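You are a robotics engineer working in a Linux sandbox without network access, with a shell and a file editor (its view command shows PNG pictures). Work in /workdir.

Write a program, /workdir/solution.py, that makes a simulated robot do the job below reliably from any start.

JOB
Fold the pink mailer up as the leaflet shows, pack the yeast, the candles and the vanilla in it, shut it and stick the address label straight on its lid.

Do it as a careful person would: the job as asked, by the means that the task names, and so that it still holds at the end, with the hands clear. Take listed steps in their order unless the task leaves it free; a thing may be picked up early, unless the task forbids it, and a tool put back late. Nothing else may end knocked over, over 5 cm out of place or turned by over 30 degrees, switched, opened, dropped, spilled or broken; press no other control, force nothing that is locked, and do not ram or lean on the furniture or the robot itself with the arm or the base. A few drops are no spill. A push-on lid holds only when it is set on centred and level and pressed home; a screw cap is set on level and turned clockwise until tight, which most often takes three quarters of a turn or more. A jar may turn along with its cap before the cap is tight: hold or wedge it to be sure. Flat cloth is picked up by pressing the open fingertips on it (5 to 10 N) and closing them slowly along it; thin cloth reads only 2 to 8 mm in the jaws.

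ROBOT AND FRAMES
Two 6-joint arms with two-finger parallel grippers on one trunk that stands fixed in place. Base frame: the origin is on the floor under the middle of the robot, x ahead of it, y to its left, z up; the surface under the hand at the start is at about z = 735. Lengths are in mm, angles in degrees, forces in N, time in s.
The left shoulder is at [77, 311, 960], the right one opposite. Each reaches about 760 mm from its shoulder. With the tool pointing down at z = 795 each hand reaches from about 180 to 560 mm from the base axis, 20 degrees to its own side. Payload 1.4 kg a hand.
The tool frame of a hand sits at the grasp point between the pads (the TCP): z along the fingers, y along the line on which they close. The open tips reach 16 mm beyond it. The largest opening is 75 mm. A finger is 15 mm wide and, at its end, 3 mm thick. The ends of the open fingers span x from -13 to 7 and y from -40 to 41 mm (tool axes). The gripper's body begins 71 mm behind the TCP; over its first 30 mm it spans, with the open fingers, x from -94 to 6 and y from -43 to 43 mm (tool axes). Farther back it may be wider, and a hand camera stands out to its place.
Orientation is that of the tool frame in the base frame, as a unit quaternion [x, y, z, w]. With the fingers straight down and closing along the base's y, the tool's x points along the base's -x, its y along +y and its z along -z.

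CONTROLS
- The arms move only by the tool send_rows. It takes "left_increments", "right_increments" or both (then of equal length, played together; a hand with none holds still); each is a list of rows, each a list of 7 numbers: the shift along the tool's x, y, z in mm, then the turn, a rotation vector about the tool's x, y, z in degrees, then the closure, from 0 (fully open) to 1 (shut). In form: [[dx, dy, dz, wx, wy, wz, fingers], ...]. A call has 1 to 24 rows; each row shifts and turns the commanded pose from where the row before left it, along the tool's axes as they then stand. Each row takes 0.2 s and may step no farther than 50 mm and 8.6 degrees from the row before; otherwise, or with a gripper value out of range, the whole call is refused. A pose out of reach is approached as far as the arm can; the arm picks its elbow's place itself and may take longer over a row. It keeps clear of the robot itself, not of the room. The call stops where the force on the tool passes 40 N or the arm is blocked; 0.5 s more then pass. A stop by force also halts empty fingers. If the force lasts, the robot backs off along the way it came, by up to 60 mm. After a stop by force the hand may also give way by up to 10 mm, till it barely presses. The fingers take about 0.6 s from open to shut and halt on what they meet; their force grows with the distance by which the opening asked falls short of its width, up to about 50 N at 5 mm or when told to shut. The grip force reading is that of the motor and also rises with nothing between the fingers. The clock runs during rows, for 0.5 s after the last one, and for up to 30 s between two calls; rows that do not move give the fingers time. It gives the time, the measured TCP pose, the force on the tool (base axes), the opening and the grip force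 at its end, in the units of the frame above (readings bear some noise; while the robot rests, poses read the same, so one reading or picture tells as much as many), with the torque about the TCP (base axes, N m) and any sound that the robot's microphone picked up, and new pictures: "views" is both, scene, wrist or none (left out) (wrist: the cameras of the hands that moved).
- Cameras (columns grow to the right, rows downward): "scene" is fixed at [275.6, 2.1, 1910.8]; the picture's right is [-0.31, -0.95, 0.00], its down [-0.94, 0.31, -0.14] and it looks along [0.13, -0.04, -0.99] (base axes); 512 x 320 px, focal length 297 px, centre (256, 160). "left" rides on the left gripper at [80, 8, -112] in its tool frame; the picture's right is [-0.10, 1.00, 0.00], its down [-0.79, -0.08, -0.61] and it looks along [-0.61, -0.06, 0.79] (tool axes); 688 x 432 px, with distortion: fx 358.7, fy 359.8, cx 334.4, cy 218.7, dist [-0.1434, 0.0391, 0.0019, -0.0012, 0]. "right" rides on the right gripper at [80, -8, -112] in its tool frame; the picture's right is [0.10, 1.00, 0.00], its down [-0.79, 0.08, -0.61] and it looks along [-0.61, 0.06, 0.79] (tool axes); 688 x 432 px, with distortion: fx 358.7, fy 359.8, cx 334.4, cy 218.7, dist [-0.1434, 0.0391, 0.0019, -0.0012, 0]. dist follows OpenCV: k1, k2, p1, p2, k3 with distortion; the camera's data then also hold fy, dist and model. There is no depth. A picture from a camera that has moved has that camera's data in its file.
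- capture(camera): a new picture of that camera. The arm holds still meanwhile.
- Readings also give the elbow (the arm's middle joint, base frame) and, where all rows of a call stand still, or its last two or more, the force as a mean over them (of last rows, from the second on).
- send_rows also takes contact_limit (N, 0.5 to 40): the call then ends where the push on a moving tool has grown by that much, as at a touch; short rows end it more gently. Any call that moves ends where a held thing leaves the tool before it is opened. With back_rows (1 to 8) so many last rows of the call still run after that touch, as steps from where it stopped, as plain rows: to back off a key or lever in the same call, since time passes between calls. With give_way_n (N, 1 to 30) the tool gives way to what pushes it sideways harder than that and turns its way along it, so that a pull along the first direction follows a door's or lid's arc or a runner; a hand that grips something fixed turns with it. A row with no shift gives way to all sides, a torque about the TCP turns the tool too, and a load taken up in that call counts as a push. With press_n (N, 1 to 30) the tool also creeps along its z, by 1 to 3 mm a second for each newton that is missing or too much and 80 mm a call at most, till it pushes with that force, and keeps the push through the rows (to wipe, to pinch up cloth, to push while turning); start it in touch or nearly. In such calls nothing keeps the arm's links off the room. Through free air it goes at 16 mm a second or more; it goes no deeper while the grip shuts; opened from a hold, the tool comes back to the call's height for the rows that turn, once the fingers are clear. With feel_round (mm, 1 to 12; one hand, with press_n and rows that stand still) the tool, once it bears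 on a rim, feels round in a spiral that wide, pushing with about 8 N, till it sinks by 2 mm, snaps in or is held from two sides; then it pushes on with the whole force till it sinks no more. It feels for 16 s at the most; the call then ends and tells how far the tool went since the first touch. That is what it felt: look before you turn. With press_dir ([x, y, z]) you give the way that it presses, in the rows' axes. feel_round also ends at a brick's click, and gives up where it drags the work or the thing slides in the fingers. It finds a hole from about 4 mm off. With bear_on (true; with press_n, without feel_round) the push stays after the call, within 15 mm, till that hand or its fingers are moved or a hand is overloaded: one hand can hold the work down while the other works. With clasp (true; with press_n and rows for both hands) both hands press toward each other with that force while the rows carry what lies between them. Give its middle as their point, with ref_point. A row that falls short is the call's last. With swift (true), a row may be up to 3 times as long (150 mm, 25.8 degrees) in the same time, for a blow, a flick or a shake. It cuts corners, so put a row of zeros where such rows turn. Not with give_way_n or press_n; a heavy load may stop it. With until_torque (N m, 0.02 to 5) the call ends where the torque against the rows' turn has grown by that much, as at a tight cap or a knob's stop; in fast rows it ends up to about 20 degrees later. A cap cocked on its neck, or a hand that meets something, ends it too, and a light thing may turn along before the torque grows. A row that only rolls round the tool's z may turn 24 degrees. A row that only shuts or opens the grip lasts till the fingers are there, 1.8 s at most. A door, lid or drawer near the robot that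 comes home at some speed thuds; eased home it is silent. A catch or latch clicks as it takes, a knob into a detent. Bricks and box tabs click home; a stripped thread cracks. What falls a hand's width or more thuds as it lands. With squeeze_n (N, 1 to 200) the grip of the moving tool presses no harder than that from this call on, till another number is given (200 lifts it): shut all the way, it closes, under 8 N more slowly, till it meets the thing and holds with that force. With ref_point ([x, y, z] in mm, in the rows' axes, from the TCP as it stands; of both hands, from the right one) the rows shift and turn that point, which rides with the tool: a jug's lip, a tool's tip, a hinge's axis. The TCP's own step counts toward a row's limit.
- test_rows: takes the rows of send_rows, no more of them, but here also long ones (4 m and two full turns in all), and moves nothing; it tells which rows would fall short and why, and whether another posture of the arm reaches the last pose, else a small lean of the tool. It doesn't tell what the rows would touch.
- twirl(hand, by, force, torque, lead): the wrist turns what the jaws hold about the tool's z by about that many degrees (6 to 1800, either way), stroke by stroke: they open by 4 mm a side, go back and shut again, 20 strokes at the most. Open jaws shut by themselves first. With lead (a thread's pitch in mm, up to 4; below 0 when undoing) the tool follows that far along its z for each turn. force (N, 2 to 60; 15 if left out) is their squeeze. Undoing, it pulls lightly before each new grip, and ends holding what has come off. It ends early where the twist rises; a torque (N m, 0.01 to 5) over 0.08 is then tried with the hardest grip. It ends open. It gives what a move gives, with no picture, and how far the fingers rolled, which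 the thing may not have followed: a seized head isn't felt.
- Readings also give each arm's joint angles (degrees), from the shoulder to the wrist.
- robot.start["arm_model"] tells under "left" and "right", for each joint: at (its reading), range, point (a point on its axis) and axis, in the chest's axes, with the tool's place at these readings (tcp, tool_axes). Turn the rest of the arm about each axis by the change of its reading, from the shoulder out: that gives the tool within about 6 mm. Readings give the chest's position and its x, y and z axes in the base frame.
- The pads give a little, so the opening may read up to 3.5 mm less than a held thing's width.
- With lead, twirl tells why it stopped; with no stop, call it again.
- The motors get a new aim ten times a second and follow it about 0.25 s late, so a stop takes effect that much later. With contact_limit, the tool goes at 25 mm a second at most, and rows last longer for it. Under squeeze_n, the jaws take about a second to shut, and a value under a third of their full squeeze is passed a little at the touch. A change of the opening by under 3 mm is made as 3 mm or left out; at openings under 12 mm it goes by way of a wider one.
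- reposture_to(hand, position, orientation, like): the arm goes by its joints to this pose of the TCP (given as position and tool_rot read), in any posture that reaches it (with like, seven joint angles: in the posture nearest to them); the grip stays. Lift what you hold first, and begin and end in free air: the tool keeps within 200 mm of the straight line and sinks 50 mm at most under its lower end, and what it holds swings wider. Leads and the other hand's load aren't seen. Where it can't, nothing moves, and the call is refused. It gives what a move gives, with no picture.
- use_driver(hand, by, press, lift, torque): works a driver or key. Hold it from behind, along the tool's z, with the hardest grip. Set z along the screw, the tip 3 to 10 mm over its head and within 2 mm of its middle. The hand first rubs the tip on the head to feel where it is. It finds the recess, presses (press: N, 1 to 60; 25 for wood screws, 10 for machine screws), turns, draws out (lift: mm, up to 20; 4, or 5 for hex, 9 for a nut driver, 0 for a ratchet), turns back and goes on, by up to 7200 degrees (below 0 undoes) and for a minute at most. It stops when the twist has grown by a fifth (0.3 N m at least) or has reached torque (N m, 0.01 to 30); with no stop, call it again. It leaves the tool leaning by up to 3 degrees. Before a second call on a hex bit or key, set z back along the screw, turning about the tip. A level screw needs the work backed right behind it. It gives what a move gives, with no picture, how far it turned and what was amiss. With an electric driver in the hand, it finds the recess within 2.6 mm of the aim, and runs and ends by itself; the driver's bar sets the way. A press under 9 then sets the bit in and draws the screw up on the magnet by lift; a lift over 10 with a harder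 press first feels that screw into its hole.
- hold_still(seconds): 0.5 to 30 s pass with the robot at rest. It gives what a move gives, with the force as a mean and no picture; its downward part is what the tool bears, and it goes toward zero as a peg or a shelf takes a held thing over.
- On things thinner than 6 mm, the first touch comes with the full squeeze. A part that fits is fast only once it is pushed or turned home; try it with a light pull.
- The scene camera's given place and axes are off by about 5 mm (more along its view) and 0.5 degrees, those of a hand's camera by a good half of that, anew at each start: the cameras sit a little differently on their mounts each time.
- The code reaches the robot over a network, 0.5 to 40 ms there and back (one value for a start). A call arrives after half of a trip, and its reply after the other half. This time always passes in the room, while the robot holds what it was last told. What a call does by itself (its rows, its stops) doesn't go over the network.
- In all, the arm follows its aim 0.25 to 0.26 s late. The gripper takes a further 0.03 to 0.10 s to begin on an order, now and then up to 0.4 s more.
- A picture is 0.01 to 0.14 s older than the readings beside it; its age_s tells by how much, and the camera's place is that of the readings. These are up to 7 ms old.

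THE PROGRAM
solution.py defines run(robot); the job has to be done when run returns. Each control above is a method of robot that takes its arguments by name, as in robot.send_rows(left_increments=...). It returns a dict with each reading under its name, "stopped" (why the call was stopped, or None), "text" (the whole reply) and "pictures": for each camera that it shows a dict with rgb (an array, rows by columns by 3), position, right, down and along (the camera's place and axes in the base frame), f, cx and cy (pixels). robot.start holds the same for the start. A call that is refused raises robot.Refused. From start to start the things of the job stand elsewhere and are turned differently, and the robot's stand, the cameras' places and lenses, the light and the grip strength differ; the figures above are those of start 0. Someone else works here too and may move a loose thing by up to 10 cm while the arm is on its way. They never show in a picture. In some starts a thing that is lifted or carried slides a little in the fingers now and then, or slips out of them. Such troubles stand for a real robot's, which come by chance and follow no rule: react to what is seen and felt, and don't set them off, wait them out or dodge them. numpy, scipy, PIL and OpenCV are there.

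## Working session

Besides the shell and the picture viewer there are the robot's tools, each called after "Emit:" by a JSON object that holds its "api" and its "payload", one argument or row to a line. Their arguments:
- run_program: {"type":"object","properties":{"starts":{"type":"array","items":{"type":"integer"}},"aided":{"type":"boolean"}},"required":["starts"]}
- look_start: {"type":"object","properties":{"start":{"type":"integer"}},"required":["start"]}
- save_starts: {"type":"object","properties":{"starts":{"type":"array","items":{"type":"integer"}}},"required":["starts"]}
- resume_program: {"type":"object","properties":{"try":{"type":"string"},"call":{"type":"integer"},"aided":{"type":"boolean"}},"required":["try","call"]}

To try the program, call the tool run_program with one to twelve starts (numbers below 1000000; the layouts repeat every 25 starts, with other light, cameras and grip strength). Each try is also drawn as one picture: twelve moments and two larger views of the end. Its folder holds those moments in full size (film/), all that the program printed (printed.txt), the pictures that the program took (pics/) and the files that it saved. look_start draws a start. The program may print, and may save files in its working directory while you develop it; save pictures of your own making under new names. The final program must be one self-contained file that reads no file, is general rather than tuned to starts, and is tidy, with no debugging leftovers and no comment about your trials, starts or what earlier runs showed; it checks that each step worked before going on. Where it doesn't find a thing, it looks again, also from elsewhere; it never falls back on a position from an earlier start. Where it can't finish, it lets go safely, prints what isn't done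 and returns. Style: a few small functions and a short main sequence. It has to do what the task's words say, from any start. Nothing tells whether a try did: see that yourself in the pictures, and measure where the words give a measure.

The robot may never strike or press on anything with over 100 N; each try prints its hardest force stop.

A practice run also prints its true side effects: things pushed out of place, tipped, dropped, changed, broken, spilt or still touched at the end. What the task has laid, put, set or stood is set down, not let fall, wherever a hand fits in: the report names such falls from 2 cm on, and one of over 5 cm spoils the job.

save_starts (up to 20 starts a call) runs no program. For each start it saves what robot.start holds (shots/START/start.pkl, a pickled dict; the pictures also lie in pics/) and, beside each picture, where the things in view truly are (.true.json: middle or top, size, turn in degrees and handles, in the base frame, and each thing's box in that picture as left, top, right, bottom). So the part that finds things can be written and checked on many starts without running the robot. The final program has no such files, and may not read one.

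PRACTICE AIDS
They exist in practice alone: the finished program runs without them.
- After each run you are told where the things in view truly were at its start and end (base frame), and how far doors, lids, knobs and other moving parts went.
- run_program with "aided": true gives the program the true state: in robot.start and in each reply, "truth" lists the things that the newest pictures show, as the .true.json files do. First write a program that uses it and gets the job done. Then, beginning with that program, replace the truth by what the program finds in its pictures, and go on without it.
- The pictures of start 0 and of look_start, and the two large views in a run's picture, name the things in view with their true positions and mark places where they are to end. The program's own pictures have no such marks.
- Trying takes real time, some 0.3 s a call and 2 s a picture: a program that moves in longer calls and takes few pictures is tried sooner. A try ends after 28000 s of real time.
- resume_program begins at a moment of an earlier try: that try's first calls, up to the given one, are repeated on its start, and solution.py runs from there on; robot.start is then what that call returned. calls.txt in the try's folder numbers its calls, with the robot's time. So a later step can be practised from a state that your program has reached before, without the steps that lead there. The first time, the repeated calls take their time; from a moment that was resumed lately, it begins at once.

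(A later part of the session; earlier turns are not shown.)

```bash
cd /workdir && wc -l src/*.py && cat src/a_core.py
```

```text
  383 src/a_core.py
   52 src/b_blank.py
  128 src/c2_look.py
  228 src/c_see.py
  143 src/d2_set.py
  234 src/d_fold.py
  163 src/e_pack.py
  103 src/f_lid.py
   72 src/g_label.py
  185 src/h_main.py
 1691 total
import math
import re
from collections import namedtuple
from contextlib import contextmanager
from functools import lru_cache

import cv2
import numpy as np
from scipy.ndimage import map_coordinates
from scipy.spatial.distance import cdist
from scipy.spatial.transform import Rotation

TABLE = 735.0
CARD = 3.0
X, Y, Z = np.eye(3)
JOINTS = [0, 1, 3, 4, 5, 6]
TIP = np.array([2.0, 0.0, 16.0])  # between the fingertips, from the TCP
CAMERA = np.array([82.0, 0.0, -132.0])  # the middle of a hand's camera, from TIP
ADRIFT = 32  # rows that fall short by more than this in all end a move

# Where the fingertips are, the tool's axes, and the force that the tips exert.
Pose = namedtuple("Pose", "p R f", defaults=[np.zeros(3)])


class Failed(Exception):
    """A step that could not be done."""


@contextmanager
def tolerating():
    """Let a move fail, where a look at the result follows anyway."""
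    try:
        yield
    except Failed as trouble:
        print("trouble:", trouble)


def vec(*v):
    return np.array(v, float)


def norm(v):
    return float(np.linalg.norm(v))


def unit(v):
    return np.asarray(v, float) / norm(v)


def without(v, directions):
    return v - sum(d * (v @ d) for d in directions)


def rot(v):
    return cv2.Rodrigues(np.asarray(v, float))[0]


def rotvec(R):
    return Rotation.from_matrix(R).as_rotvec()


def turn(axis, degrees):
    return rot(unit(axis) * math.radians(degrees))


def wrap(angle, full=360):
    return (angle + full / 2) % full - full / 2


def frame(z, x):
    """Tool axes with the fingers along z and the camera's side toward x."""
    z = unit(z)
    x = unit(np.asarray(x, float) - z * np.dot(z, x))
    return np.stack([x, np.cross(z, x), z], 1)


DOWN = frame(-Z, -X)


def between(a, b, step, swing, least=1):
    """Poses from a (left out) to b, at most step mm and swing degrees apart."""
    w = rotvec(b.R @ a.R.T)
    n = math.ceil(max(least, norm(b.p - a.p) / step, math.degrees(norm(w)) / swing, norm(b.f - a.f) / 2.5))
    return [Pose(a.p + (b.p - a.p) * s, rot(w * s) @ a.R, a.f + (b.f - a.f) * s) for s in np.arange(1, n + 1) / n]


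class Arm:
    """One arm: its kinematics, its calibration and what it was last told."""

    SAG = vec(0, 0.08, 0.0, 0.7, 0.7, 1.5)  # unread give, degrees per N m of weight
    GIVE = np.degrees(1e-3 / vec(80, 80, 80, 10, 10, 10))  # the motors' give, degrees per N mm
    HOME = vec(20, 20, 100, 40, 80, 0)
    BAND = vec(0.26, 0.82, 0.55, 0.58, 0.52, 0.42)  # by how much friction holds each joint back

    def __init__(self, name, start):
        model, chest = start["arm_model"][name], vec(*start["chest position"])
        self.name, self.side = name, 1 if name == "left" else -1
        self.q0 = vec(*model["at"])[JOINTS]
        self.limits = np.array(model["range"])[JOINTS]
        self.limits[2, 0] = 13  # where the elbow is straight
        self.points = np.array(model["point"])[JOINTS] + chest
        self.axes = [unit(model["axis"][j]) for j in JOINTS]
        self.tool = Rotation.from_matrix(np.array(model["tool_axes"]).T).as_matrix()
        self.tip = vec(*model["tcp"]) + chest + self.tool @ TIP
        self.cal = np.zeros(15)  # joint offsets, base shift, camera shift, camera turn
        self.grip, self.busy = 0.0, False
        self.point = np.zeros(3)  # the point of the hand that poses refer to, from TIP
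        self.read(start)
        self.rebase()
        picture = start["pictures"][name]
        p, R, _ = self.reading
        axes = np.stack([picture[k] for k in ("right", "down", "along")], 1)
        self.mount = R.T @ (picture["position"] - p), R.T @ axes

    def read(self, reply):
        key = self.name + "_"
        self.q = vec(*reply[key + "joint angles"])[JOINTS]
        R = Rotation.from_quat(reply[key + "tool_rot"]).as_matrix()
        self.reading = Pose(vec(*reply[key + "position"]) + R @ TIP, R)
        self.force = vec(*reply[key + "wrist_force"])
        self.width = reply[key + "gripper_width"]

    def use(self, point=(0, 0, 0)):
        """Let poses and pushes refer to this point of the hand."""
        self.point = vec(*point)

    def rebase(self):
        """After a stop the command restarts from where the hand is."""
        self.sent, self.q_aim, self.push = self.tcp(self.q), self.q, np.zeros(3)
        self.bias, self.lag = np.zeros(6), np.zeros(6)
        self.adrift = 0.0  # by how much rows have fallen short since

    def realign(self):
        """Estimate the command of a free hand anew."""
        held_back = self.BAND * self.lag
        self.rebase()
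        self.sent = self.tcp(self.q + held_back)

    def sync(self, *held):
        """Make up from now on for the hand's present miss, except along the directions in which it is held."""
        p, R, points, axes = self.chain(self.q)
        J = np.hstack([np.cross(axes, p + R @ self.point - points), axes]).T
        miss = J @ (self.q_aim - self.q)
        miss = np.linalg.solve(J, np.r_[without(miss[:3], held), miss[3:]])
        self.bias += miss
        self.q_aim = self.q_aim - miss

    def chain(self, q):
        R, t, points, axes = np.eye(3), np.zeros(3), [], []
        for axis, point, angle in zip(self.axes, self.points, np.radians(q - self.q0)):
            points.append(R @ point + t)
            axes.append(R @ axis)
            R = R @ rot(axis * angle)
            t = points[-1] - R @ point
        return R @ self.tip + t, R @ self.tool, np.array(points), np.array(axes)

    def sag(self, q, push=np.zeros(3)):
        """How far the links give, unread, under their weight and the tips' push."""
        p, R, points, axes = self.chain(q)
        centres = np.vstack([(points[1:4] + points[2:5]) / 2, points[5], p + R @ vec(-37, 0, -111)])
        moments = np.cumsum((centres * vec(1.2, 0.9, 0.4, 0.35, 0.7)[:, None])[::-1], 0)[::-1]
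        levers = moments - points[1:] * vec(3.55, 2.35, 1.45, 1.05, 0.7)[:, None]
        weight = 9.81 * vec(0, *(axes[1:, 1] * levers[:, 0] - axes[1:, 0] * levers[:, 1]))
        return self.SAG * 1e-3 * (weight - np.cross(axes, p + R @ self.point - points) @ push)

    def true_pose(self, q, cal=None, sag=None):
        cal = self.cal if cal is None else cal
        p, R = self.chain(q + cal[:6] + (self.sag(q, self.push) if sag is None else sag))[:2]
        return Pose(p + cal[6:9], R)

    @property
    def pose(self):
        p, R, _ = self.true_pose(self.q)
        return Pose(p + R @ self.point + self.reading.p - self.chain(self.q)[0], R)

    @property
    def aim(self):
        p, R, _ = self.true_pose(self.q_aim)
        return Pose(p + R @ self.point, R, self.push)

    def solve(self, pose, q):
        """Joint readings that truly put the tool at pose, and by how much they miss it."""
        for i in range(40):
            if i < 3 or i % 4 == 0:
                offset = self.cal[:6] + self.sag(q, pose.f)
            p, R, points, axes = self.chain(q + offset)
            miss = np.r_[pose.p - pose.R @ self.point - self.cal[6:9] - p, 200 * rotvec(pose.R @ R.T)]
            if norm(miss) < 0.1:
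                break
            J = np.hstack([np.cross(axes, p - points), 200 * axes]).T
            step = np.degrees(np.linalg.solve(J.T @ J + 10 * np.eye(6), J.T @ miss))
            q = np.clip(q + step * min(1, 25 / abs(step).max()), self.limits[:, 0] + 3, self.limits[:, 1] - 3)
        return q, norm(miss)

    def posture(self, pose):
        return self.solve(pose, self.HOME * vec(self.side, 1, 1, 1, 1, 1))

    def room(self, pose):
        """How many degrees the joints keep from their limits at pose."""
        q, miss = self.posture(pose)
        return abs(q - self.limits.T).min() * (miss < 1)

    def reaches(self, pose):
        """Whether the arm gets there with some room in its joints, and with fingers, camera and wrist clear of the trunk."""
        tip = pose.p - pose.R @ self.point - self.cal[6:9]
        parts = [(tip + pose.R @ spot, size) for spot, size in (((0, 0, 0), 45), (CAMERA, 20), ((-46, 0, -245), 35))]
        return all(p[0] - size > 165 or abs(p[1]) > 420 for p, size in parts) and self.room(pose) > 7

    def command(self, pose):
        q, miss = self.solve(pose, self.q_aim)
        if miss > 3:
            raise Failed(f"the {self.name} hand does not reach {pose.p.round()}")
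        return self.steer(q, pose.f)

    def steer(self, q, push=np.zeros(3)):
        """What to tell the arm so that its joints come to q, with friction and the push made up for."""
        self.lag = np.clip(self.lag + (q - self.q_aim) / 0.08, -1, 1)
        self.q_aim, self.push = q, push
        p, R, points, axes = self.chain(q)
        give = self.GIVE * (np.cross(axes, p + R @ self.point - points) @ push)
        q = q + self.bias + self.BAND * self.lag + give
        return self.tcp(np.clip(q, self.limits[:, 0] + 0.5, self.limits[:, 1] - 0.5))

    def tcp(self, q):
        p, R = self.chain(q)[:2]
        return Pose(p - R @ TIP, R)

    def row(self, target):
        """The row that takes the command on to target."""
        (p, R, _), self.sent = self.sent, target
        return [*np.r_[R.T @ (target.p - p), np.degrees(rotvec(R.T @ target.R))].round(5).tolist(), self.grip]


class Bot:
    """Both arms, moved in true base coordinates."""

    def __init__(self, robot):
        self.robot, self.last, self.clicks = robot, robot.start, 0
        self.left, self.right = self.arms = Arm("left", robot.start), Arm("right", robot.start)

    @property
    def origin(self):
        """Where the robot stands, in the frame in which the scene camera sees things."""
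        return (self.left.cal[6:9] + self.right.cal[6:9]) / 2

    def note(self, reply):
        self.last = reply
        self.clicks += sum(line.count("click") for line in reply["text"].split("\n") if line.startswith("heard"))
        for arm in self.arms:
            arm.read(reply)
            for line in re.findall(arm.name + " hand out of reach.*", reply["text"]):
                short = re.findall(r"short by ([\d.]+) mm and ([\d.]+)", line) or [(10, 0)]
                arm.adrift += 1 + max(float(mm) + 3 * float(degrees) for mm, degrees in short) + ADRIFT * ("would meet" in line)

    def send(self, targets, **options):
        """Send lists of commands, one for each arm and all of one length. A grip that merely shifts does not end it."""
        count, done = len(next(iter(targets.values()))), 0
        for _ in range(count + 5):
            rows, index = {arm.name + "_increments": [] for arm in targets}, []
            for i in range(done, count):
                n = max(len(between(arm.sent, steps[i], 49, 8.5)) for arm, steps in targets.items())
                if len(index) + n > 24:
                    break
                index += [i] * n
                for arm, steps in targets.items():
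                    rows[arm.name + "_increments"] += map(arm.row, between(arm.sent, steps[i], 49, 8.5, n))
            self.note(self.robot.send_rows(**rows, **options))
            stop, done = self.last["stopped"], index[-1] + 1
            if stop:
                if "held thing left" not in stop:
                    break
                done = index[int(re.search(r"row (\d+)", stop)[1]) - 1]
                targets = {arm: targets.get(arm, [arm.sent] * count) for arm in self.arms}
                for arm in self.arms:
                    arm.sent = arm.tcp(arm.q)
            if done == count or any(arm.adrift > ADRIFT for arm in targets):
                return
        for arm in self.arms:
            arm.rebase()
            arm.busy |= arm in targets
        raise Failed(stop)

    def play(self, paths, **options):
        """Take each hand through its list of poses."""
        before = {arm: (arm.q_aim, arm.push) for arm in paths}
        try:
            targets = {arm: [arm.command(pose) for pose in poses] for arm, poses in paths.items()}
        except Failed:
            for arm in paths:
                arm.q_aim, arm.push = before[arm]
            raise
        for arm in paths:
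            arm.busy = True
        self.send(targets, **options)
        for arm in paths:
            if arm.adrift > ADRIFT:
                arm.rebase()
                arm.adrift = 1
                raise Failed(f"the {arm.name} hand fell short")

    def path(self, arm, poses, step):
        out, at = [], arm.aim
        for pose in poses:
            out += between(at, pose, step, min(6.0, step))
            at = pose
        return out

    def go(self, arm, *poses, step=35, grip=None, **options):
        if grip is not None:
            arm.grip = grip
        self.play({arm: self.path(arm, poses, step)}, **options)

    def travel(self, arm, pose, grip=None):
        """Take a raised hand to pose by turning its joints evenly, never dipping on the way."""
        goal, miss = arm.posture(pose)
        if miss > 3:
            raise Failed(f"the {arm.name} hand does not reach {pose.p.round()}")
        if grip is not None:
            arm.grip = grip
        arm.bias *= 0
        for _ in range(3):
            if arm.adrift:
                arm.realign()
            start, steps = arm.aim.p, []
            n = math.ceil(max(0.1, abs(goal - arm.q_aim).max() / 6, norm(pose.p - start) / 38))
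            for q, floor in zip(np.linspace(arm.q_aim, goal, n + 1)[1:], np.linspace(start[2], pose.p[2], n + 1)[1:]):
                p, R, _ = arm.true_pose(q)
                p = p + R @ arm.point
                raised, miss = arm.solve(Pose(vec(p[0], p[1], max(p[2], floor)), R), q)
                steps.append(raised if miss < 1 else q)
            self.send({arm: [arm.steer(q) for q in steps]})
            if not arm.adrift:
                return

    def land(self, arm, pose, back=12 * Z):
        """Bring a free hand exactly to pose, coming from pose + back."""
        near = Pose(pose.p + back, pose.R)
        for allowed in (14, 8, 5):
            self.play({arm: self.path(arm, [near], 35) + between(near, pose, 14, 6)})
            miss = arm.pose.p - pose.p
            if miss @ unit(back) > allowed:
                raise Failed(f"the {arm.name} hand came down on something")
            arm.sync()
            if norm(miss) < 1.5:
                break

    def follow(self, arm, *poses, step=8):
        """Go through poses one by one, making up for the load met on the way."""
        for pose in poses:
            self.go(arm, pose, step=step)
            arm.sync()

    def jaws(self, arm, opening, rows=3, **options):
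        arm.grip = 1 - opening / 75
        self.send({arm: [arm.sent] * rows}, **options)

    def wait(self, seconds):
        self.note(self.robot.hold_still(seconds=seconds))


def hand(camera, ahead=0, outward=0):
    """Tool axes: fingers down with the camera at that bearing, then the wrist leant so many degrees toward x and y."""
    return rot(np.radians([-outward, ahead, 0])) @ frame(-Z, turn(Z, camera) @ X)


class Place:
    """A frame on the table; with side -1 its y is mirrored, so that one recipe serves both sides."""

    def __init__(self, x, y, heading, side=1):
        self.origin, self.heading, self.side = vec(x, y, TABLE), heading, side
        self.axes = turn(Z, heading) * vec(1, side, 1)

    def toward(self, arm):
        return Place(*self.origin[:2], self.heading, arm.side)

    def world(self, p):
        return self.origin + np.asarray(p, float) @ self.axes.T

    def local(self, p):
        return (p - self.origin) @ self.axes

    def __call__(self, p, R, f=(0, 0, 0)):
        return Pose(self.world(p), self.axes @ R * vec(1, self.side, 1), self.axes @ f)
```

```bash
cd /workdir && cat src/d_fold.py
```

```text
def hold(bot, arm, box, spot, R, force=20, height=130):
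    """Press something to the table with closed fingers."""
    arm.use()
    side, at = box.toward(arm), vec(*spot)
    bot.travel(arm, side(at + height * Z, R), grip=1)
    bot.go(arm, side(at + 15 * Z, R))
    bot.go(arm, side(at, R), side(at, R, -force * Z), step=5)


def clamp(bot, arm, box, spot, R):
    """Hold the box down by one of its walls."""
    side, at = box.toward(arm), vec(*spot)
    arm.use()
    bot.travel(arm, side(at + 80 * Z, R), grip=0.4)
    bot.land(arm, side(at, R), 35 * Z)
    bot.jaws(arm, 0, rows=5, squeeze_n=40)
    if arm.width < 1:
        raise Failed("the wall was missed")
    bot.go(arm, side(at, R, -16 * Z), step=5)
    show(bot, arm, side, 'clamped')


def crease(bot, arm, box, hinge, out, length, R, angle):
    """Break a flat panel's crease: one finger presses by the hinge, the other grips the free edge, and the hand rolls."""
    side, out, press = box.toward(arm), vec(*out, 0), -23 * Z
    inner = -arm.side * np.sign(R[:, 1] @ out) * Y
    opening = min(75, length + 6)
    middle, level = vec(*hinge, CARD / 2) + out * (length + 3 - opening / 2), turn(np.cross(out, Z), -2.5) @ R
    arm.use()
    bot.travel(arm, side(middle + 100 * Z, level), grip=1 - opening / 75)
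    bot.land(arm, side(middle + 9 * Z, level))
    bot.go(arm, side(middle, level), side(middle, level, press), step=4)
    arm.use(inner * opening * 0.36)  # both fingers now touch, and the inner one takes over most of the push
    p, R, _ = arm.pose
    print('  level', np.degrees(rotvec(side(Z, level).R.T @ R)), side.local(p))
    bot.go(arm, *[Pose(p, R, press)] * 2)
    bot.jaws(arm, length - 10, rows=5, squeeze_n=10)
    show(bot, arm, side, 'pinched')
    arm.use(inner * (arm.width / 2 + 4.5))
    pivot, axis = arm.aim.p, np.cross(side.axes @ out, Z)
    for roll, squeeze in ((5, 10), (17, 15), (angle, 20)):
        bot.go(arm, Pose(pivot, turn(axis, roll) @ R, press), step=4, squeeze_n=squeeze)
    bot.wait(2)
    show(bot, arm, side, 'rolled')
    held = arm.width > length - 8.5
    rolled = turn(axis, 0.7 * (angle - 14)) @ R
    bot.go(arm, Pose(pivot, rolled, press), Pose(pivot + 3 * Z, rolled), step=5)
    bot.go(arm, Pose(pivot + 3 * Z - 25 * rolled[:, 2], rolled), step=8, grip=1 - min(75, length + 5) / 75, squeeze_n=200)
    bot.go(arm, Pose(pivot + side.axes @ vec(10, 70, 110), R))
    arm.use()
    arm.busy = False
    return held


# How a fingertip pushes each panel round. A row gives, for one angle of the fold: the tip's place on the flat
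# blank and its distance behind the panel, the hand's bearing and leans, the push, and the jaws' opening.
STROKES = {
    "back": [(10, 262, 70, 26, 180, -33, 46, 0.3, 0), (45, 258, 60, 24, 180, -30, 48, 1.2, 0),
             (70, 272, 60, 16, 180, -20, 48, 1.3, 0), (90, 270, 60, 7, 180, -12, 50, 1.3, 0), (140, 270, 60, 4, 180, 0, 50, 1.4, 0)],
    "front": [(12, -130, 60, 10, 90, -20, 25, 0, 0), (22, -127, 60, 13, 90, -20, 25, 0.5, 0), (45, -124, 60, 9.5, 90, -20, 25, 3.5, 0),
              (62, -121, 60, 7, 90, -21, 25, 4, 0), (76, -114, 60, 5, 90, -21, 25, 4, 0), (90, -110, 60, 3.5, 90, -22, 25, 4.5, 0),
              (132, -110, 60, 3, 90, -14, 25, 5, 0), (150, -112, 60, 3, 90, -8, 22, 11, 0)],
    "back ear": [(-15, 90, 140, 8, 195, -10, 48, 0, 0), (20, 90, 139, 4, 200, -10, 48, 2, 0),
                 (90, 90, 137, 4, 220, -25, 42, 2, 0), (150, 90, 139, 2, 240, -38, 28, 2, 0), (160, 90, 140, 2, 244, -38, 25, 2, 0)],
    "side": [(14, 24, 237, 12, 180, -20, 25, 0, 0), (22, 24, 234, 16, 180, -22, 25, 0.3, 0), (52, 24, 226, 10, 180, -34, 22, 1.2, 0),
             (82, 24, 224, 4, 180, -44, 15, 1.3, 0), (97, 24, 224, 4, 180, -44, 10, 1.3, 72), (128, 24, 224, 4, 180, -44, 14, 2, 72),
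             (154, 24, 224, 3, 180, -44, 21, 3, 72), (167, 24, 224, 2, 180, -44, 23, 3, 62), (180, 25, 223, 1, 180, -44, 21, 3.5, 59),
             (213, 28, 222, 0, 180, -44, 10, 5, 50), (240, 30, 224, 0, 180, -42, 2, 4, 38), (255, 30, 224, 0, 180, -42, -2, 2, 27),
             (270, 30, 224, 0, 180, -42, -2, 0, 14)],
}
ROLLING = 185  # from this angle of the side stroke on, the second finger keeps the outer wall upright


def stroke_pose(side, name, folds, angle):
    """The hand's pose and opening at one angle of a stroke, and the directions in which the card then holds the hand."""
    keys = np.array(STROKES[name])
    u, v, behind, bearing, ahead, outward, push, opening = (np.interp(angle, keys[:, 0], k) for k in keys.T[1:])
    tool, pull, held = hand(bearing, ahead, outward), 0, [Y]
    if name == "back":
        R, t = lift({"back": angle, "lid": min(8, angle / 6)}, "flap")
    elif name == "front":
        R, t = lift({name: angle}, name)
    elif name == "back ear":
        R, t = lift({**folds, (name, 1): angle}, (name, 1))
        held = []
    elif folds["inner"] > 70 and angle < ROLLING:  # rolled in before: the second finger first puts the outer wall back up
        R, t = lift({("outer", 1): min(90, angle - ROLLING + 100)}, ("outer", 1))
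        tool = turn(X, np.interp(angle, (125, ROLLING), (-42, -22))) @ hand(180, -44, 0)
        return side(R @ vec(u, 154, 0) + t - 37 * tool[:, 1], tool, np.interp(angle, (135, 175), (0, 4)) * R[:, 2]), 74, [side.axes @ X]
    else:
        top = np.interp(angle, (22, 52, 213, 270), (0, 9, 13, 70))
        outer = np.clip(angle - top - max(26, min(70, folds["inner"] + 5)), 0, 90)
        R, t = lift({("outer", 1): outer, ("top", 1): top, ("inner", 1): angle - outer - top}, ("inner", 1))
        tool, held = turn(X, -outward) @ hand(bearing, ahead, 0), [X, Y] if angle >= ROLLING else [X]
        pull = np.interp(angle, (110, 140, 170, 182, 213, 240, 262), (0, 2, 2, 3.5, 6, 5, 1)) * (Y + 0.5 * (angle >= ROLLING) * Z)
    tip = R @ vec(u, v, -behind) + t + tool[:, 1] * np.sign(tool[1, 1]) * opening / 2
    tip[2] = max(tip[2], 11)
    return side(tip, tool, push * R[:, 2] - pull), opening, [side.axes @ d for d in held]


def stroke(bot, arm, box, name, folds, start, top, away):
    """Come in from `away` and push a panel round from start to top degrees."""
    side = box.toward(arm)
    arm.use()
    p, R, _ = stroke_pose(side, name, folds, start)[0]
    near = p + side.axes @ away
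    bot.travel(arm, Pose(vec(*near[:2], max(near[2] + 30, TABLE + 130)), R), grip=1)
    bot.go(arm, Pose(near + 30 * Z, R), Pose(near + 12 * Z, R))
    arm.sync()
    bot.go(arm, Pose(near, R), Pose(p, R), step=9)
    arm.sync()
    unloaded = arm.bias.copy()
    for angle in [*np.linspace(start, top, round((top - start) / 13) + 1)[1:], top, top]:
        pose, opening, held = stroke_pose(side, name, folds, angle)
        if len(held) > 1 and unloaded is not None:
            arm.bias, unloaded = unloaded, None
        for _ in range(4):
            bot.go(arm, pose, step=12, grip=1 - opening / 75, squeeze_n=10)
            push = without(pose.f, held)
            lag = (pose.p - arm.pose.p) @ push / max(0.1, norm(push))
            show(bot, arm, side, '%s %d' % (name, angle), pose)
            arm.sync(*held)
            if lag < 4.5:
                break
        else:
            raise Failed(f"the {name} panel did not give way")


def relax(bot, arm, box, name, folds, top, away):
    """Let a panel spring back gently and leave it."""
    side = box.toward(arm)
    angles = np.linspace(top, 0.7 * (top - 20) - 15, 7)[1:]
    poses = [stroke_pose(side, name, folds, angle)[0] for angle in angles]
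    arm.bias *= 0
    bot.go(arm, *[Pose(p, R, f * share) for (p, R, f), share in zip(poses, (0.8, 0.6, 0.4, 0.2, 0, 0))], step=12)
    bot.go(arm, Pose(poses[-1].p + side.axes @ away, poses[-1].R))
    show(bot, arm, side, name + ' left')
    rise(bot, arm)


def turn_ear(bot, arm, box, start, splayed):
    """Take a front ear that stands at start degrees by its top edge, and turn it in well past square. One that is splayed back is swept up first."""
    side = box.toward(arm)

    def at(angle, above=0):
        R, t = lift({"front": 87, ("front ear", 1): angle}, ("front ear", 1))
        tool = lift({"front": 87, ("front ear", 1): max(angle, 30)}, ("front ear", 1))[0] @ turn(Z, 10) @ frame(X, -Y)
        return side(R @ vec(-114, 126, CARD / 2) + t + above * Z, tool)

    gripped = max(start, 30)
    arm.use()
    p, R, _ = at(start)
    p = p + splayed * side.axes @ vec(-12, -23, 0)
    bot.travel(arm, Pose(p + 90 * Z, R), grip=0 if splayed else 0.2)
    bot.land(arm, Pose(p, R), 35 * Z)
    if splayed:
        bot.go(arm, at(gripped), step=6, grip=0.4)
    bot.go(arm, *[at(gripped)] * 3, step=6, grip=1, squeeze_n=20)
    show(bot, arm, side, 'gripped')
    bot.go(arm, *map(at, np.linspace(gripped, 156, 13)[1:]))
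    bot.wait(4)
    show(bot, arm, side, 'turned')
    bot.go(arm, *map(at, (135, 115, 95)))
    bot.jaws(arm, 22, squeeze_n=200)
    bot.go(arm, at(95, 40), at(95, 100))
    show(bot, arm, side, 'ear left')
    rise(bot, arm)


def anchor(bot, arm, box, back):
    """Pull the back wall upright by one of its ears, and hold the mailer down by it."""
    side = box.toward(arm)

    def at(wall, ear, above=0, press=0):
        R, t = lift({"back": wall, ("back ear", 1): ear}, ("back ear", 1))
        tool = hand(180, 48 - wall, 0)
        return side(R @ vec(98, 136, CARD / 2) + t - above * tool[:, 2], tool, -press * Z)

    arm.use()
    bot.travel(arm, at(back, 78, 110), grip=0.35)
    bot.land(arm, at(back, 78), 35 * Z)
    bot.jaws(arm, 0, squeeze_n=40)
    show(bot, arm, side, 'gripped')
    if arm.width < 1:
        raise Failed("the back ear was missed")
    bot.go(arm, at(85, 88, press=4), at(85.5, 88, press=11), step=4)
    show(bot, arm, side, 'anchored')


def seat(bot, arm, box):
    """Push the rolled-in wall flat with one finger and press on its top with the palm till the tabs click."""
    side, clicks = box.toward(arm), bot.clicks

    def at(height, out=0, press=0):
        return side((-42, 95.3, height), hand(180, -45, 0), (0, out, -press))

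    bot.jaws(arm, 18, squeeze_n=200)
    arm.use((47, 0, -47))
    arm.bias *= 0
    bot.go(arm, at(30, 3), step=5)
    tab(bot, arm, 'leant')
    bot.jaws(arm, 10.8)
    for out in (7, 8, 6, 9, 7):
        with tolerating():
            bot.go(arm, at(17, out - 1, 4), at(17, out, 12), at(17, out, 29), step=3)
            bot.wait(2)
            tab(bot, arm, 'pressed')
            bot.go(arm, at(17, 1, 29), step=3)
            bot.wait(1.5)
        tab(bot, arm, 'eased')
        if bot.clicks >= clicks + 2:
            break
    else:
        raise Failed("the side wall's tabs did not click")
    bot.go(arm, at(17, 0, 12), step=3)
    tab(bot, arm, 'seated')


def fold_side(bot, arm, box, outer, inner):
    """Raise a side wall whose two panels are bent by these angles, roll it in over the ears and lock it."""
    if outer < 8 and inner < 35:
        start, away = 14, 18 * Y
    else:
        start, away = outer - 13 + (inner if inner <= 70 else ROLLING - 100), vec(0, 14, 4)
    stroke(bot, arm, box, "side", {"inner": inner}, start, 240, away)
    bot.go(arm, *[stroke_pose(box.toward(arm), "side", {"inner": inner}, 262)[0]] * 5, step=4, grip=1, squeeze_n=25)
    bot.jaws(arm, 0, squeeze_n=45)
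    bot.wait(2)
    tab(bot, arm, 'pinched')
    if not 7 < arm.width < 12:
        raise Failed("the side wall did not roll in over the ears")
    seat(bot, arm, box)
```

```bash
cd /workdir && cat src/h_main.py && cat src/b_blank.py
```

```text
def crease_side(bot, arm, helper, box, attempt):
    crease(bot, arm, box.place, (0, 174 + (0, 3, -2, 5)[attempt]), (0, 1), 67, hand(180, -15, 0), 44.5)
    box["inner", arm.side] = 21


def lift_back(bot, arm, helper, box, attempt):
    """Raise the back wall and lid part way, which leaves room to push the mailer on from the robot."""
    if box["back"] < 13:
        if not crease(bot, arm, box.place, (64.5 + (0, -2.5, 2.5, -4)[attempt], 119), (1, 0), 65.5, hand(90, 0, 0), 54.5):
            raise Failed("the back wall slipped out of the fingers")
    hold(bot, helper, box.place, (5, 10, CARD), hand(90, -20, 15))
    stroke(bot, arm, box.place, "back", {}, 10, 90, 40 * Y)
    bot.wait(2)
    relax(bot, arm, box.place, "back", {}, 90, vec(0, 60, 20))
    box["back"] = 41


def crease_front(bot, arm, helper, box, attempt):
    crease(bot, arm, box.place, (-61.5 - (0, 3, -2, 5)[attempt], 60), (-1, 0), 69, hand(90, 0, 18), 43.5)
    box["front"] = 20


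def raise_front(bot, arm, helper, box, attempt):
    top = 147 if box["front"] < 70 else 152
    hold(bot, helper, box.place, (32, 30, CARD), hand(90, 0, 35))
    stroke(bot, arm, box.place, "front", {}, max(12, box["front"] - 12), top, -20 * X)
    bot.wait(5)
    relax(bot, arm, box.place, "front", {}, top, vec(-15, 0, 20))
    box["front"], box["front ear", 1], box["front ear", -1] = 86, -11, -11


def raise_back(bot, arm, helper, box, attempt):
    hold(bot, helper, box.place, (-5, 150, CARD), hand(180, 0, 40))
    stroke(bot, arm, box.place, "back", {}, box["back"] - 8, 136, 40 * Y)
    bot.wait(5)
    relax(bot, arm, box.place, "back", {}, 136, vec(0, 60, 20))
    box["back"] = 76


def turn_back_ear(bot, arm, helper, box, attempt):
    hold(bot, helper, box.place, (0, 22, CARD), hand(90, 0, 30), height=170)
    stroke(bot, arm, box.place, "back ear", {"back": 69}, -15, 157 + attempt, vec(5, 45, 35))
    bot.wait(4)
    relax(bot, arm, box.place, "back ear", {"back": 69}, 157, vec(0, 30, 40))
    box["back"], box["back ear", arm.side] = 66, 89


def turn_front_ear(bot, arm, helper, box, attempt):
    ear = box["front ear", arm.side]
    hold(bot, helper, box.place, (0, 135, CARD), hand(90, 0, 35), force=15)
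    turn_ear(bot, arm, box.place, ear if ear > 45 else 0, ear < -22)
    box["front ear", arm.side] = 89


def lock_side(bot, arm, helper, box, attempt):
    if box["outer", helper.side] > 85:
        clamp(bot, helper, box.place, (-15, 95, 50), hand(180, -29, 0))
    else:
        anchor(bot, helper, box.place, box["back"])
    outer, inner = box["outer", arm.side], box["top", arm.side] + box["inner", arm.side]
    box["outer", arm.side], box["top", arm.side], box["inner", arm.side] = 45, 15, 60
    fold_side(bot, arm, box.place, outer, inner)
    for name in ("front ear", "back ear", "outer", "top", "inner"):
        box[name, arm.side] = 90
    box["front"] = box["back"] = 90


def clamp_front(bot, arm, box):
    clamp(bot, arm, box.place, (-61.5, 45, 46), hand(90, 0, 48))


def turn_flap(bot, arm, helper, box, attempt):
    clamp_front(bot, helper, box)
    bend_flap(bot, arm, box.place)
    box["flap"], box["lid"] = 66, -9


def turn_wing(bot, arm, helper, box, attempt):
    clamp_front(bot, helper, box)
    fold_wing(bot, arm, box.place)
    box["wing", arm.side] = 92


def shut(bot, arm, helper, box, attempt):
    shut_lid(bot, arm, box.place)
    box["lid"], box["flap"] = 91, 88


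def folding(action, side, panel, least=None, also=()):
    """A step in which the hand on one side repeats an action till a look shows the panel bent by at least that angle.

    With no angle given, the action itself tells whether it has worked.
    """

    def step(bot, table):
        box = table.box
        for attempt in range(4):
            if max(box["outer", LEFT], box["outer", RIGHT]) < 10 and not at_station(table, 1.5):
                bring_to_station(bot, table)
            arm, helper = bot.arms[::side or (LEFT if box.state[1] > bot.origin[1] else RIGHT)]
            sure = False
            with tolerating():
                action(bot, arm, helper, box, attempt)
                sure = not least
            let_go(bot, arm)
            let_go(bot, helper)
            look(bot, box, bot.arms, [] if sure else [panel, *also])
            if sure or least and box[panel] >= least - attempt:
                return
        raise Failed(f"the fold stays at {box[panel]:.0f} degrees")

    return step


def settle(bot, table):
    bring_to_station(bot, table)
    calibrate(bot, table.box)


def push_on(bot, table):
    table.station[0] = bot.origin[0] + 408
    bring_to_station(bot, table)


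def swing(bot, table):
    box = table.box
    for _ in range(3):
        angle = min(26, 23 - box.state[2])
        with tolerating():
            swing_box(bot, bot.right, box.place, angle)
            box.state[:3] += vec(2.2, 0.8, 1) * angle
        let_go(bot, bot.right)
        look(bot, box, bot.arms)
        if box.state[2] > 14:
            return
    raise Failed("the box did not turn")


def label_box(bot, table):
    box, label, (left, right) = table.box, table.label, bot.arms
    views = (see_from(bot, right, label.place.world(75 * Z), label.place(Z, hand(90, lean, 0)).R, (250,)) for lean in (-45, -30, -15, 0))
    print('label', spot(next(filter(None, views), None), label, label.state[:2], 40, label.state[2] + np.arange(-20, 21, 10)))
    cart(bot, label, 'label')
    R = pinch_axes(right, label.place)
    print('skew', np.degrees(rotvec(R @ hand(90, -45, 0).T)))
    take_label(bot, right, label.place, R)
    place = Place(*box.place.world(-20 * Y)[:2], box.state[2])
    bot.travel(right, peeled(place, R, 125, 72))
    print('still there', spot(see(bot), label, label.state[:2], 15, label.state[2:]))
    see(bot, right)
    see(bot, left)
    stick_label(bot, right, left, place, R)
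    lookout(bot, right, box)
    dab(bot, left, place)
    look(bot, box, bot.arms)


LEFT, RIGHT, NEARER = 1, -1, 0
STEPS = {
    "find the things": survey,
    "move the cartons aside": clear_station,
    "lay the blank straight": settle,
    "crease the left wall": folding(crease_side, LEFT, ("inner", LEFT), 14),
    "crease the right wall": folding(crease_side, RIGHT, ("inner", RIGHT), 14),
    "lift the lid": folding(lift_back, NEARER, "back", 30),
    "push the blank on": push_on,
    "crease the front wall": folding(crease_front, NEARER, "front", 14),
    "raise the front wall": folding(raise_front, NEARER, "front", 81, [("front ear", LEFT), ("front ear", RIGHT)]),
    "raise the back wall": folding(raise_back, NEARER, "back", 69),
    "turn in the left back ear": folding(turn_back_ear, LEFT, ("back ear", LEFT), 78),
    "turn in the right back ear": folding(turn_back_ear, RIGHT, ("back ear", RIGHT), 78),
    "turn in the left front ear": folding(turn_front_ear, LEFT, ("front ear", LEFT), 72),
    "turn in the right front ear": folding(turn_front_ear, RIGHT, ("front ear", RIGHT), 72),
    "lock the left wall": folding(lock_side, LEFT, ("outer", LEFT), also=[("inner", LEFT)]),
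    "lock the right wall": folding(lock_side, RIGHT, ("outer", RIGHT), also=[("inner", RIGHT)]),
    "pack the cartons": pack,
    "bend the flap": folding(turn_flap, LEFT, "flap", 53),
    "fold the left wing": folding(turn_wing, LEFT, ("wing", LEFT), 80),
    "fold the right wing": folding(turn_wing, RIGHT, ("wing", RIGHT), 80),
    "shut the lid": folding(shut, NEARER, "lid", 86),
    "turn the box": swing,
    "stick on the label": label_box,
}


def mirrored(points):
    return points + [(x, -y) for x, y in points[::-1]]


def panel_table():
    """For each panel of the flat blank: its parent, a point of its crease, the way out from there and its outline."""
    panels = {
        "base": (None, (0, 0), (1, 0), mirrored([(-61.5, 98), (61.5, 98)])),
        "front": ("base", (-61.5, 0), (-1, 0), mirrored([(-130.5, 95), (-61.5, 95)])),
        "back": ("base", (61.5, 0), (1, 0), mirrored([(61.5, 95), (130.5, 95)])),
        "lid": ("back", (130.5, 0), (1, 0), mirrored([(130.5, 87.5), (248, 87.5)])),
        "flap": ("lid", (248, 0), (1, 0), mirrored([(248, 82.3), (290, 82.3), (304, 76.5), (310.5, 62)])),
    }
    ear = [(65, 95), (65, 152.5), (112, 152.5), (126, 127), (128, 95)]
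    wing = [(130.5, 87.5), (138, 108.5), (147, 120), (156, 129), (183, 146.5), (221, 146.5), (241.5, 87.5)]
    for side in (1, -1):
        for name, parent, outline in (
            ("front ear", "front", [(-x, y) for x, y in ear[::-1]]),
            ("back ear", "back", ear),
            ("wing", "lid", wing),
            ("outer", "base", [(-63, 98), (-63, 167), (63, 167), (63, 98)]),
            ("top", ("outer", side), [(-58.5, 167), (-58.5, 174), (58.5, 174), (58.5, 167)]),
            ("inner", ("top", side), [(-58.5, 174), (-55.5, 241), (55.5, 241), (58.5, 174)]),
        ):
            panels[name, side] = parent, (0, side * outline[0][1]), (0, side), [(x, side * y) for x, y in outline][::side]
    return panels


PANELS = panel_table()
FOLDS = list(PANELS)[1:]


def lift(folds, name):
    """The turn and shift that take a panel from where it lay flat to where these fold angles put it."""
    parent, hinge, out, _ = PANELS[name]
    if parent is None:
        return np.eye(3), np.zeros(3)
    R, t = lift(folds, parent)
    hinge, fold = vec(*hinge, CARD / 2), turn((out[1], -out[0], 0), folds.get(name, 0))
    return R @ fold, R @ (hinge - fold @ hinge) + t


@lru_cache(1)
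def shadow(angles):
    """Points on the table under the edges of the panels, when the folds have these angles."""
    points = []
    for name, (*_, outline) in PANELS.items():
        R, t = lift(dict(zip(FOLDS, angles)), name)
        points += [np.linspace(a, b, 8) @ R.T[:2] + t for a, b in zip(outline, outline[1:] + outline[:1])]
    return np.vstack(points) * (X + Y)
```

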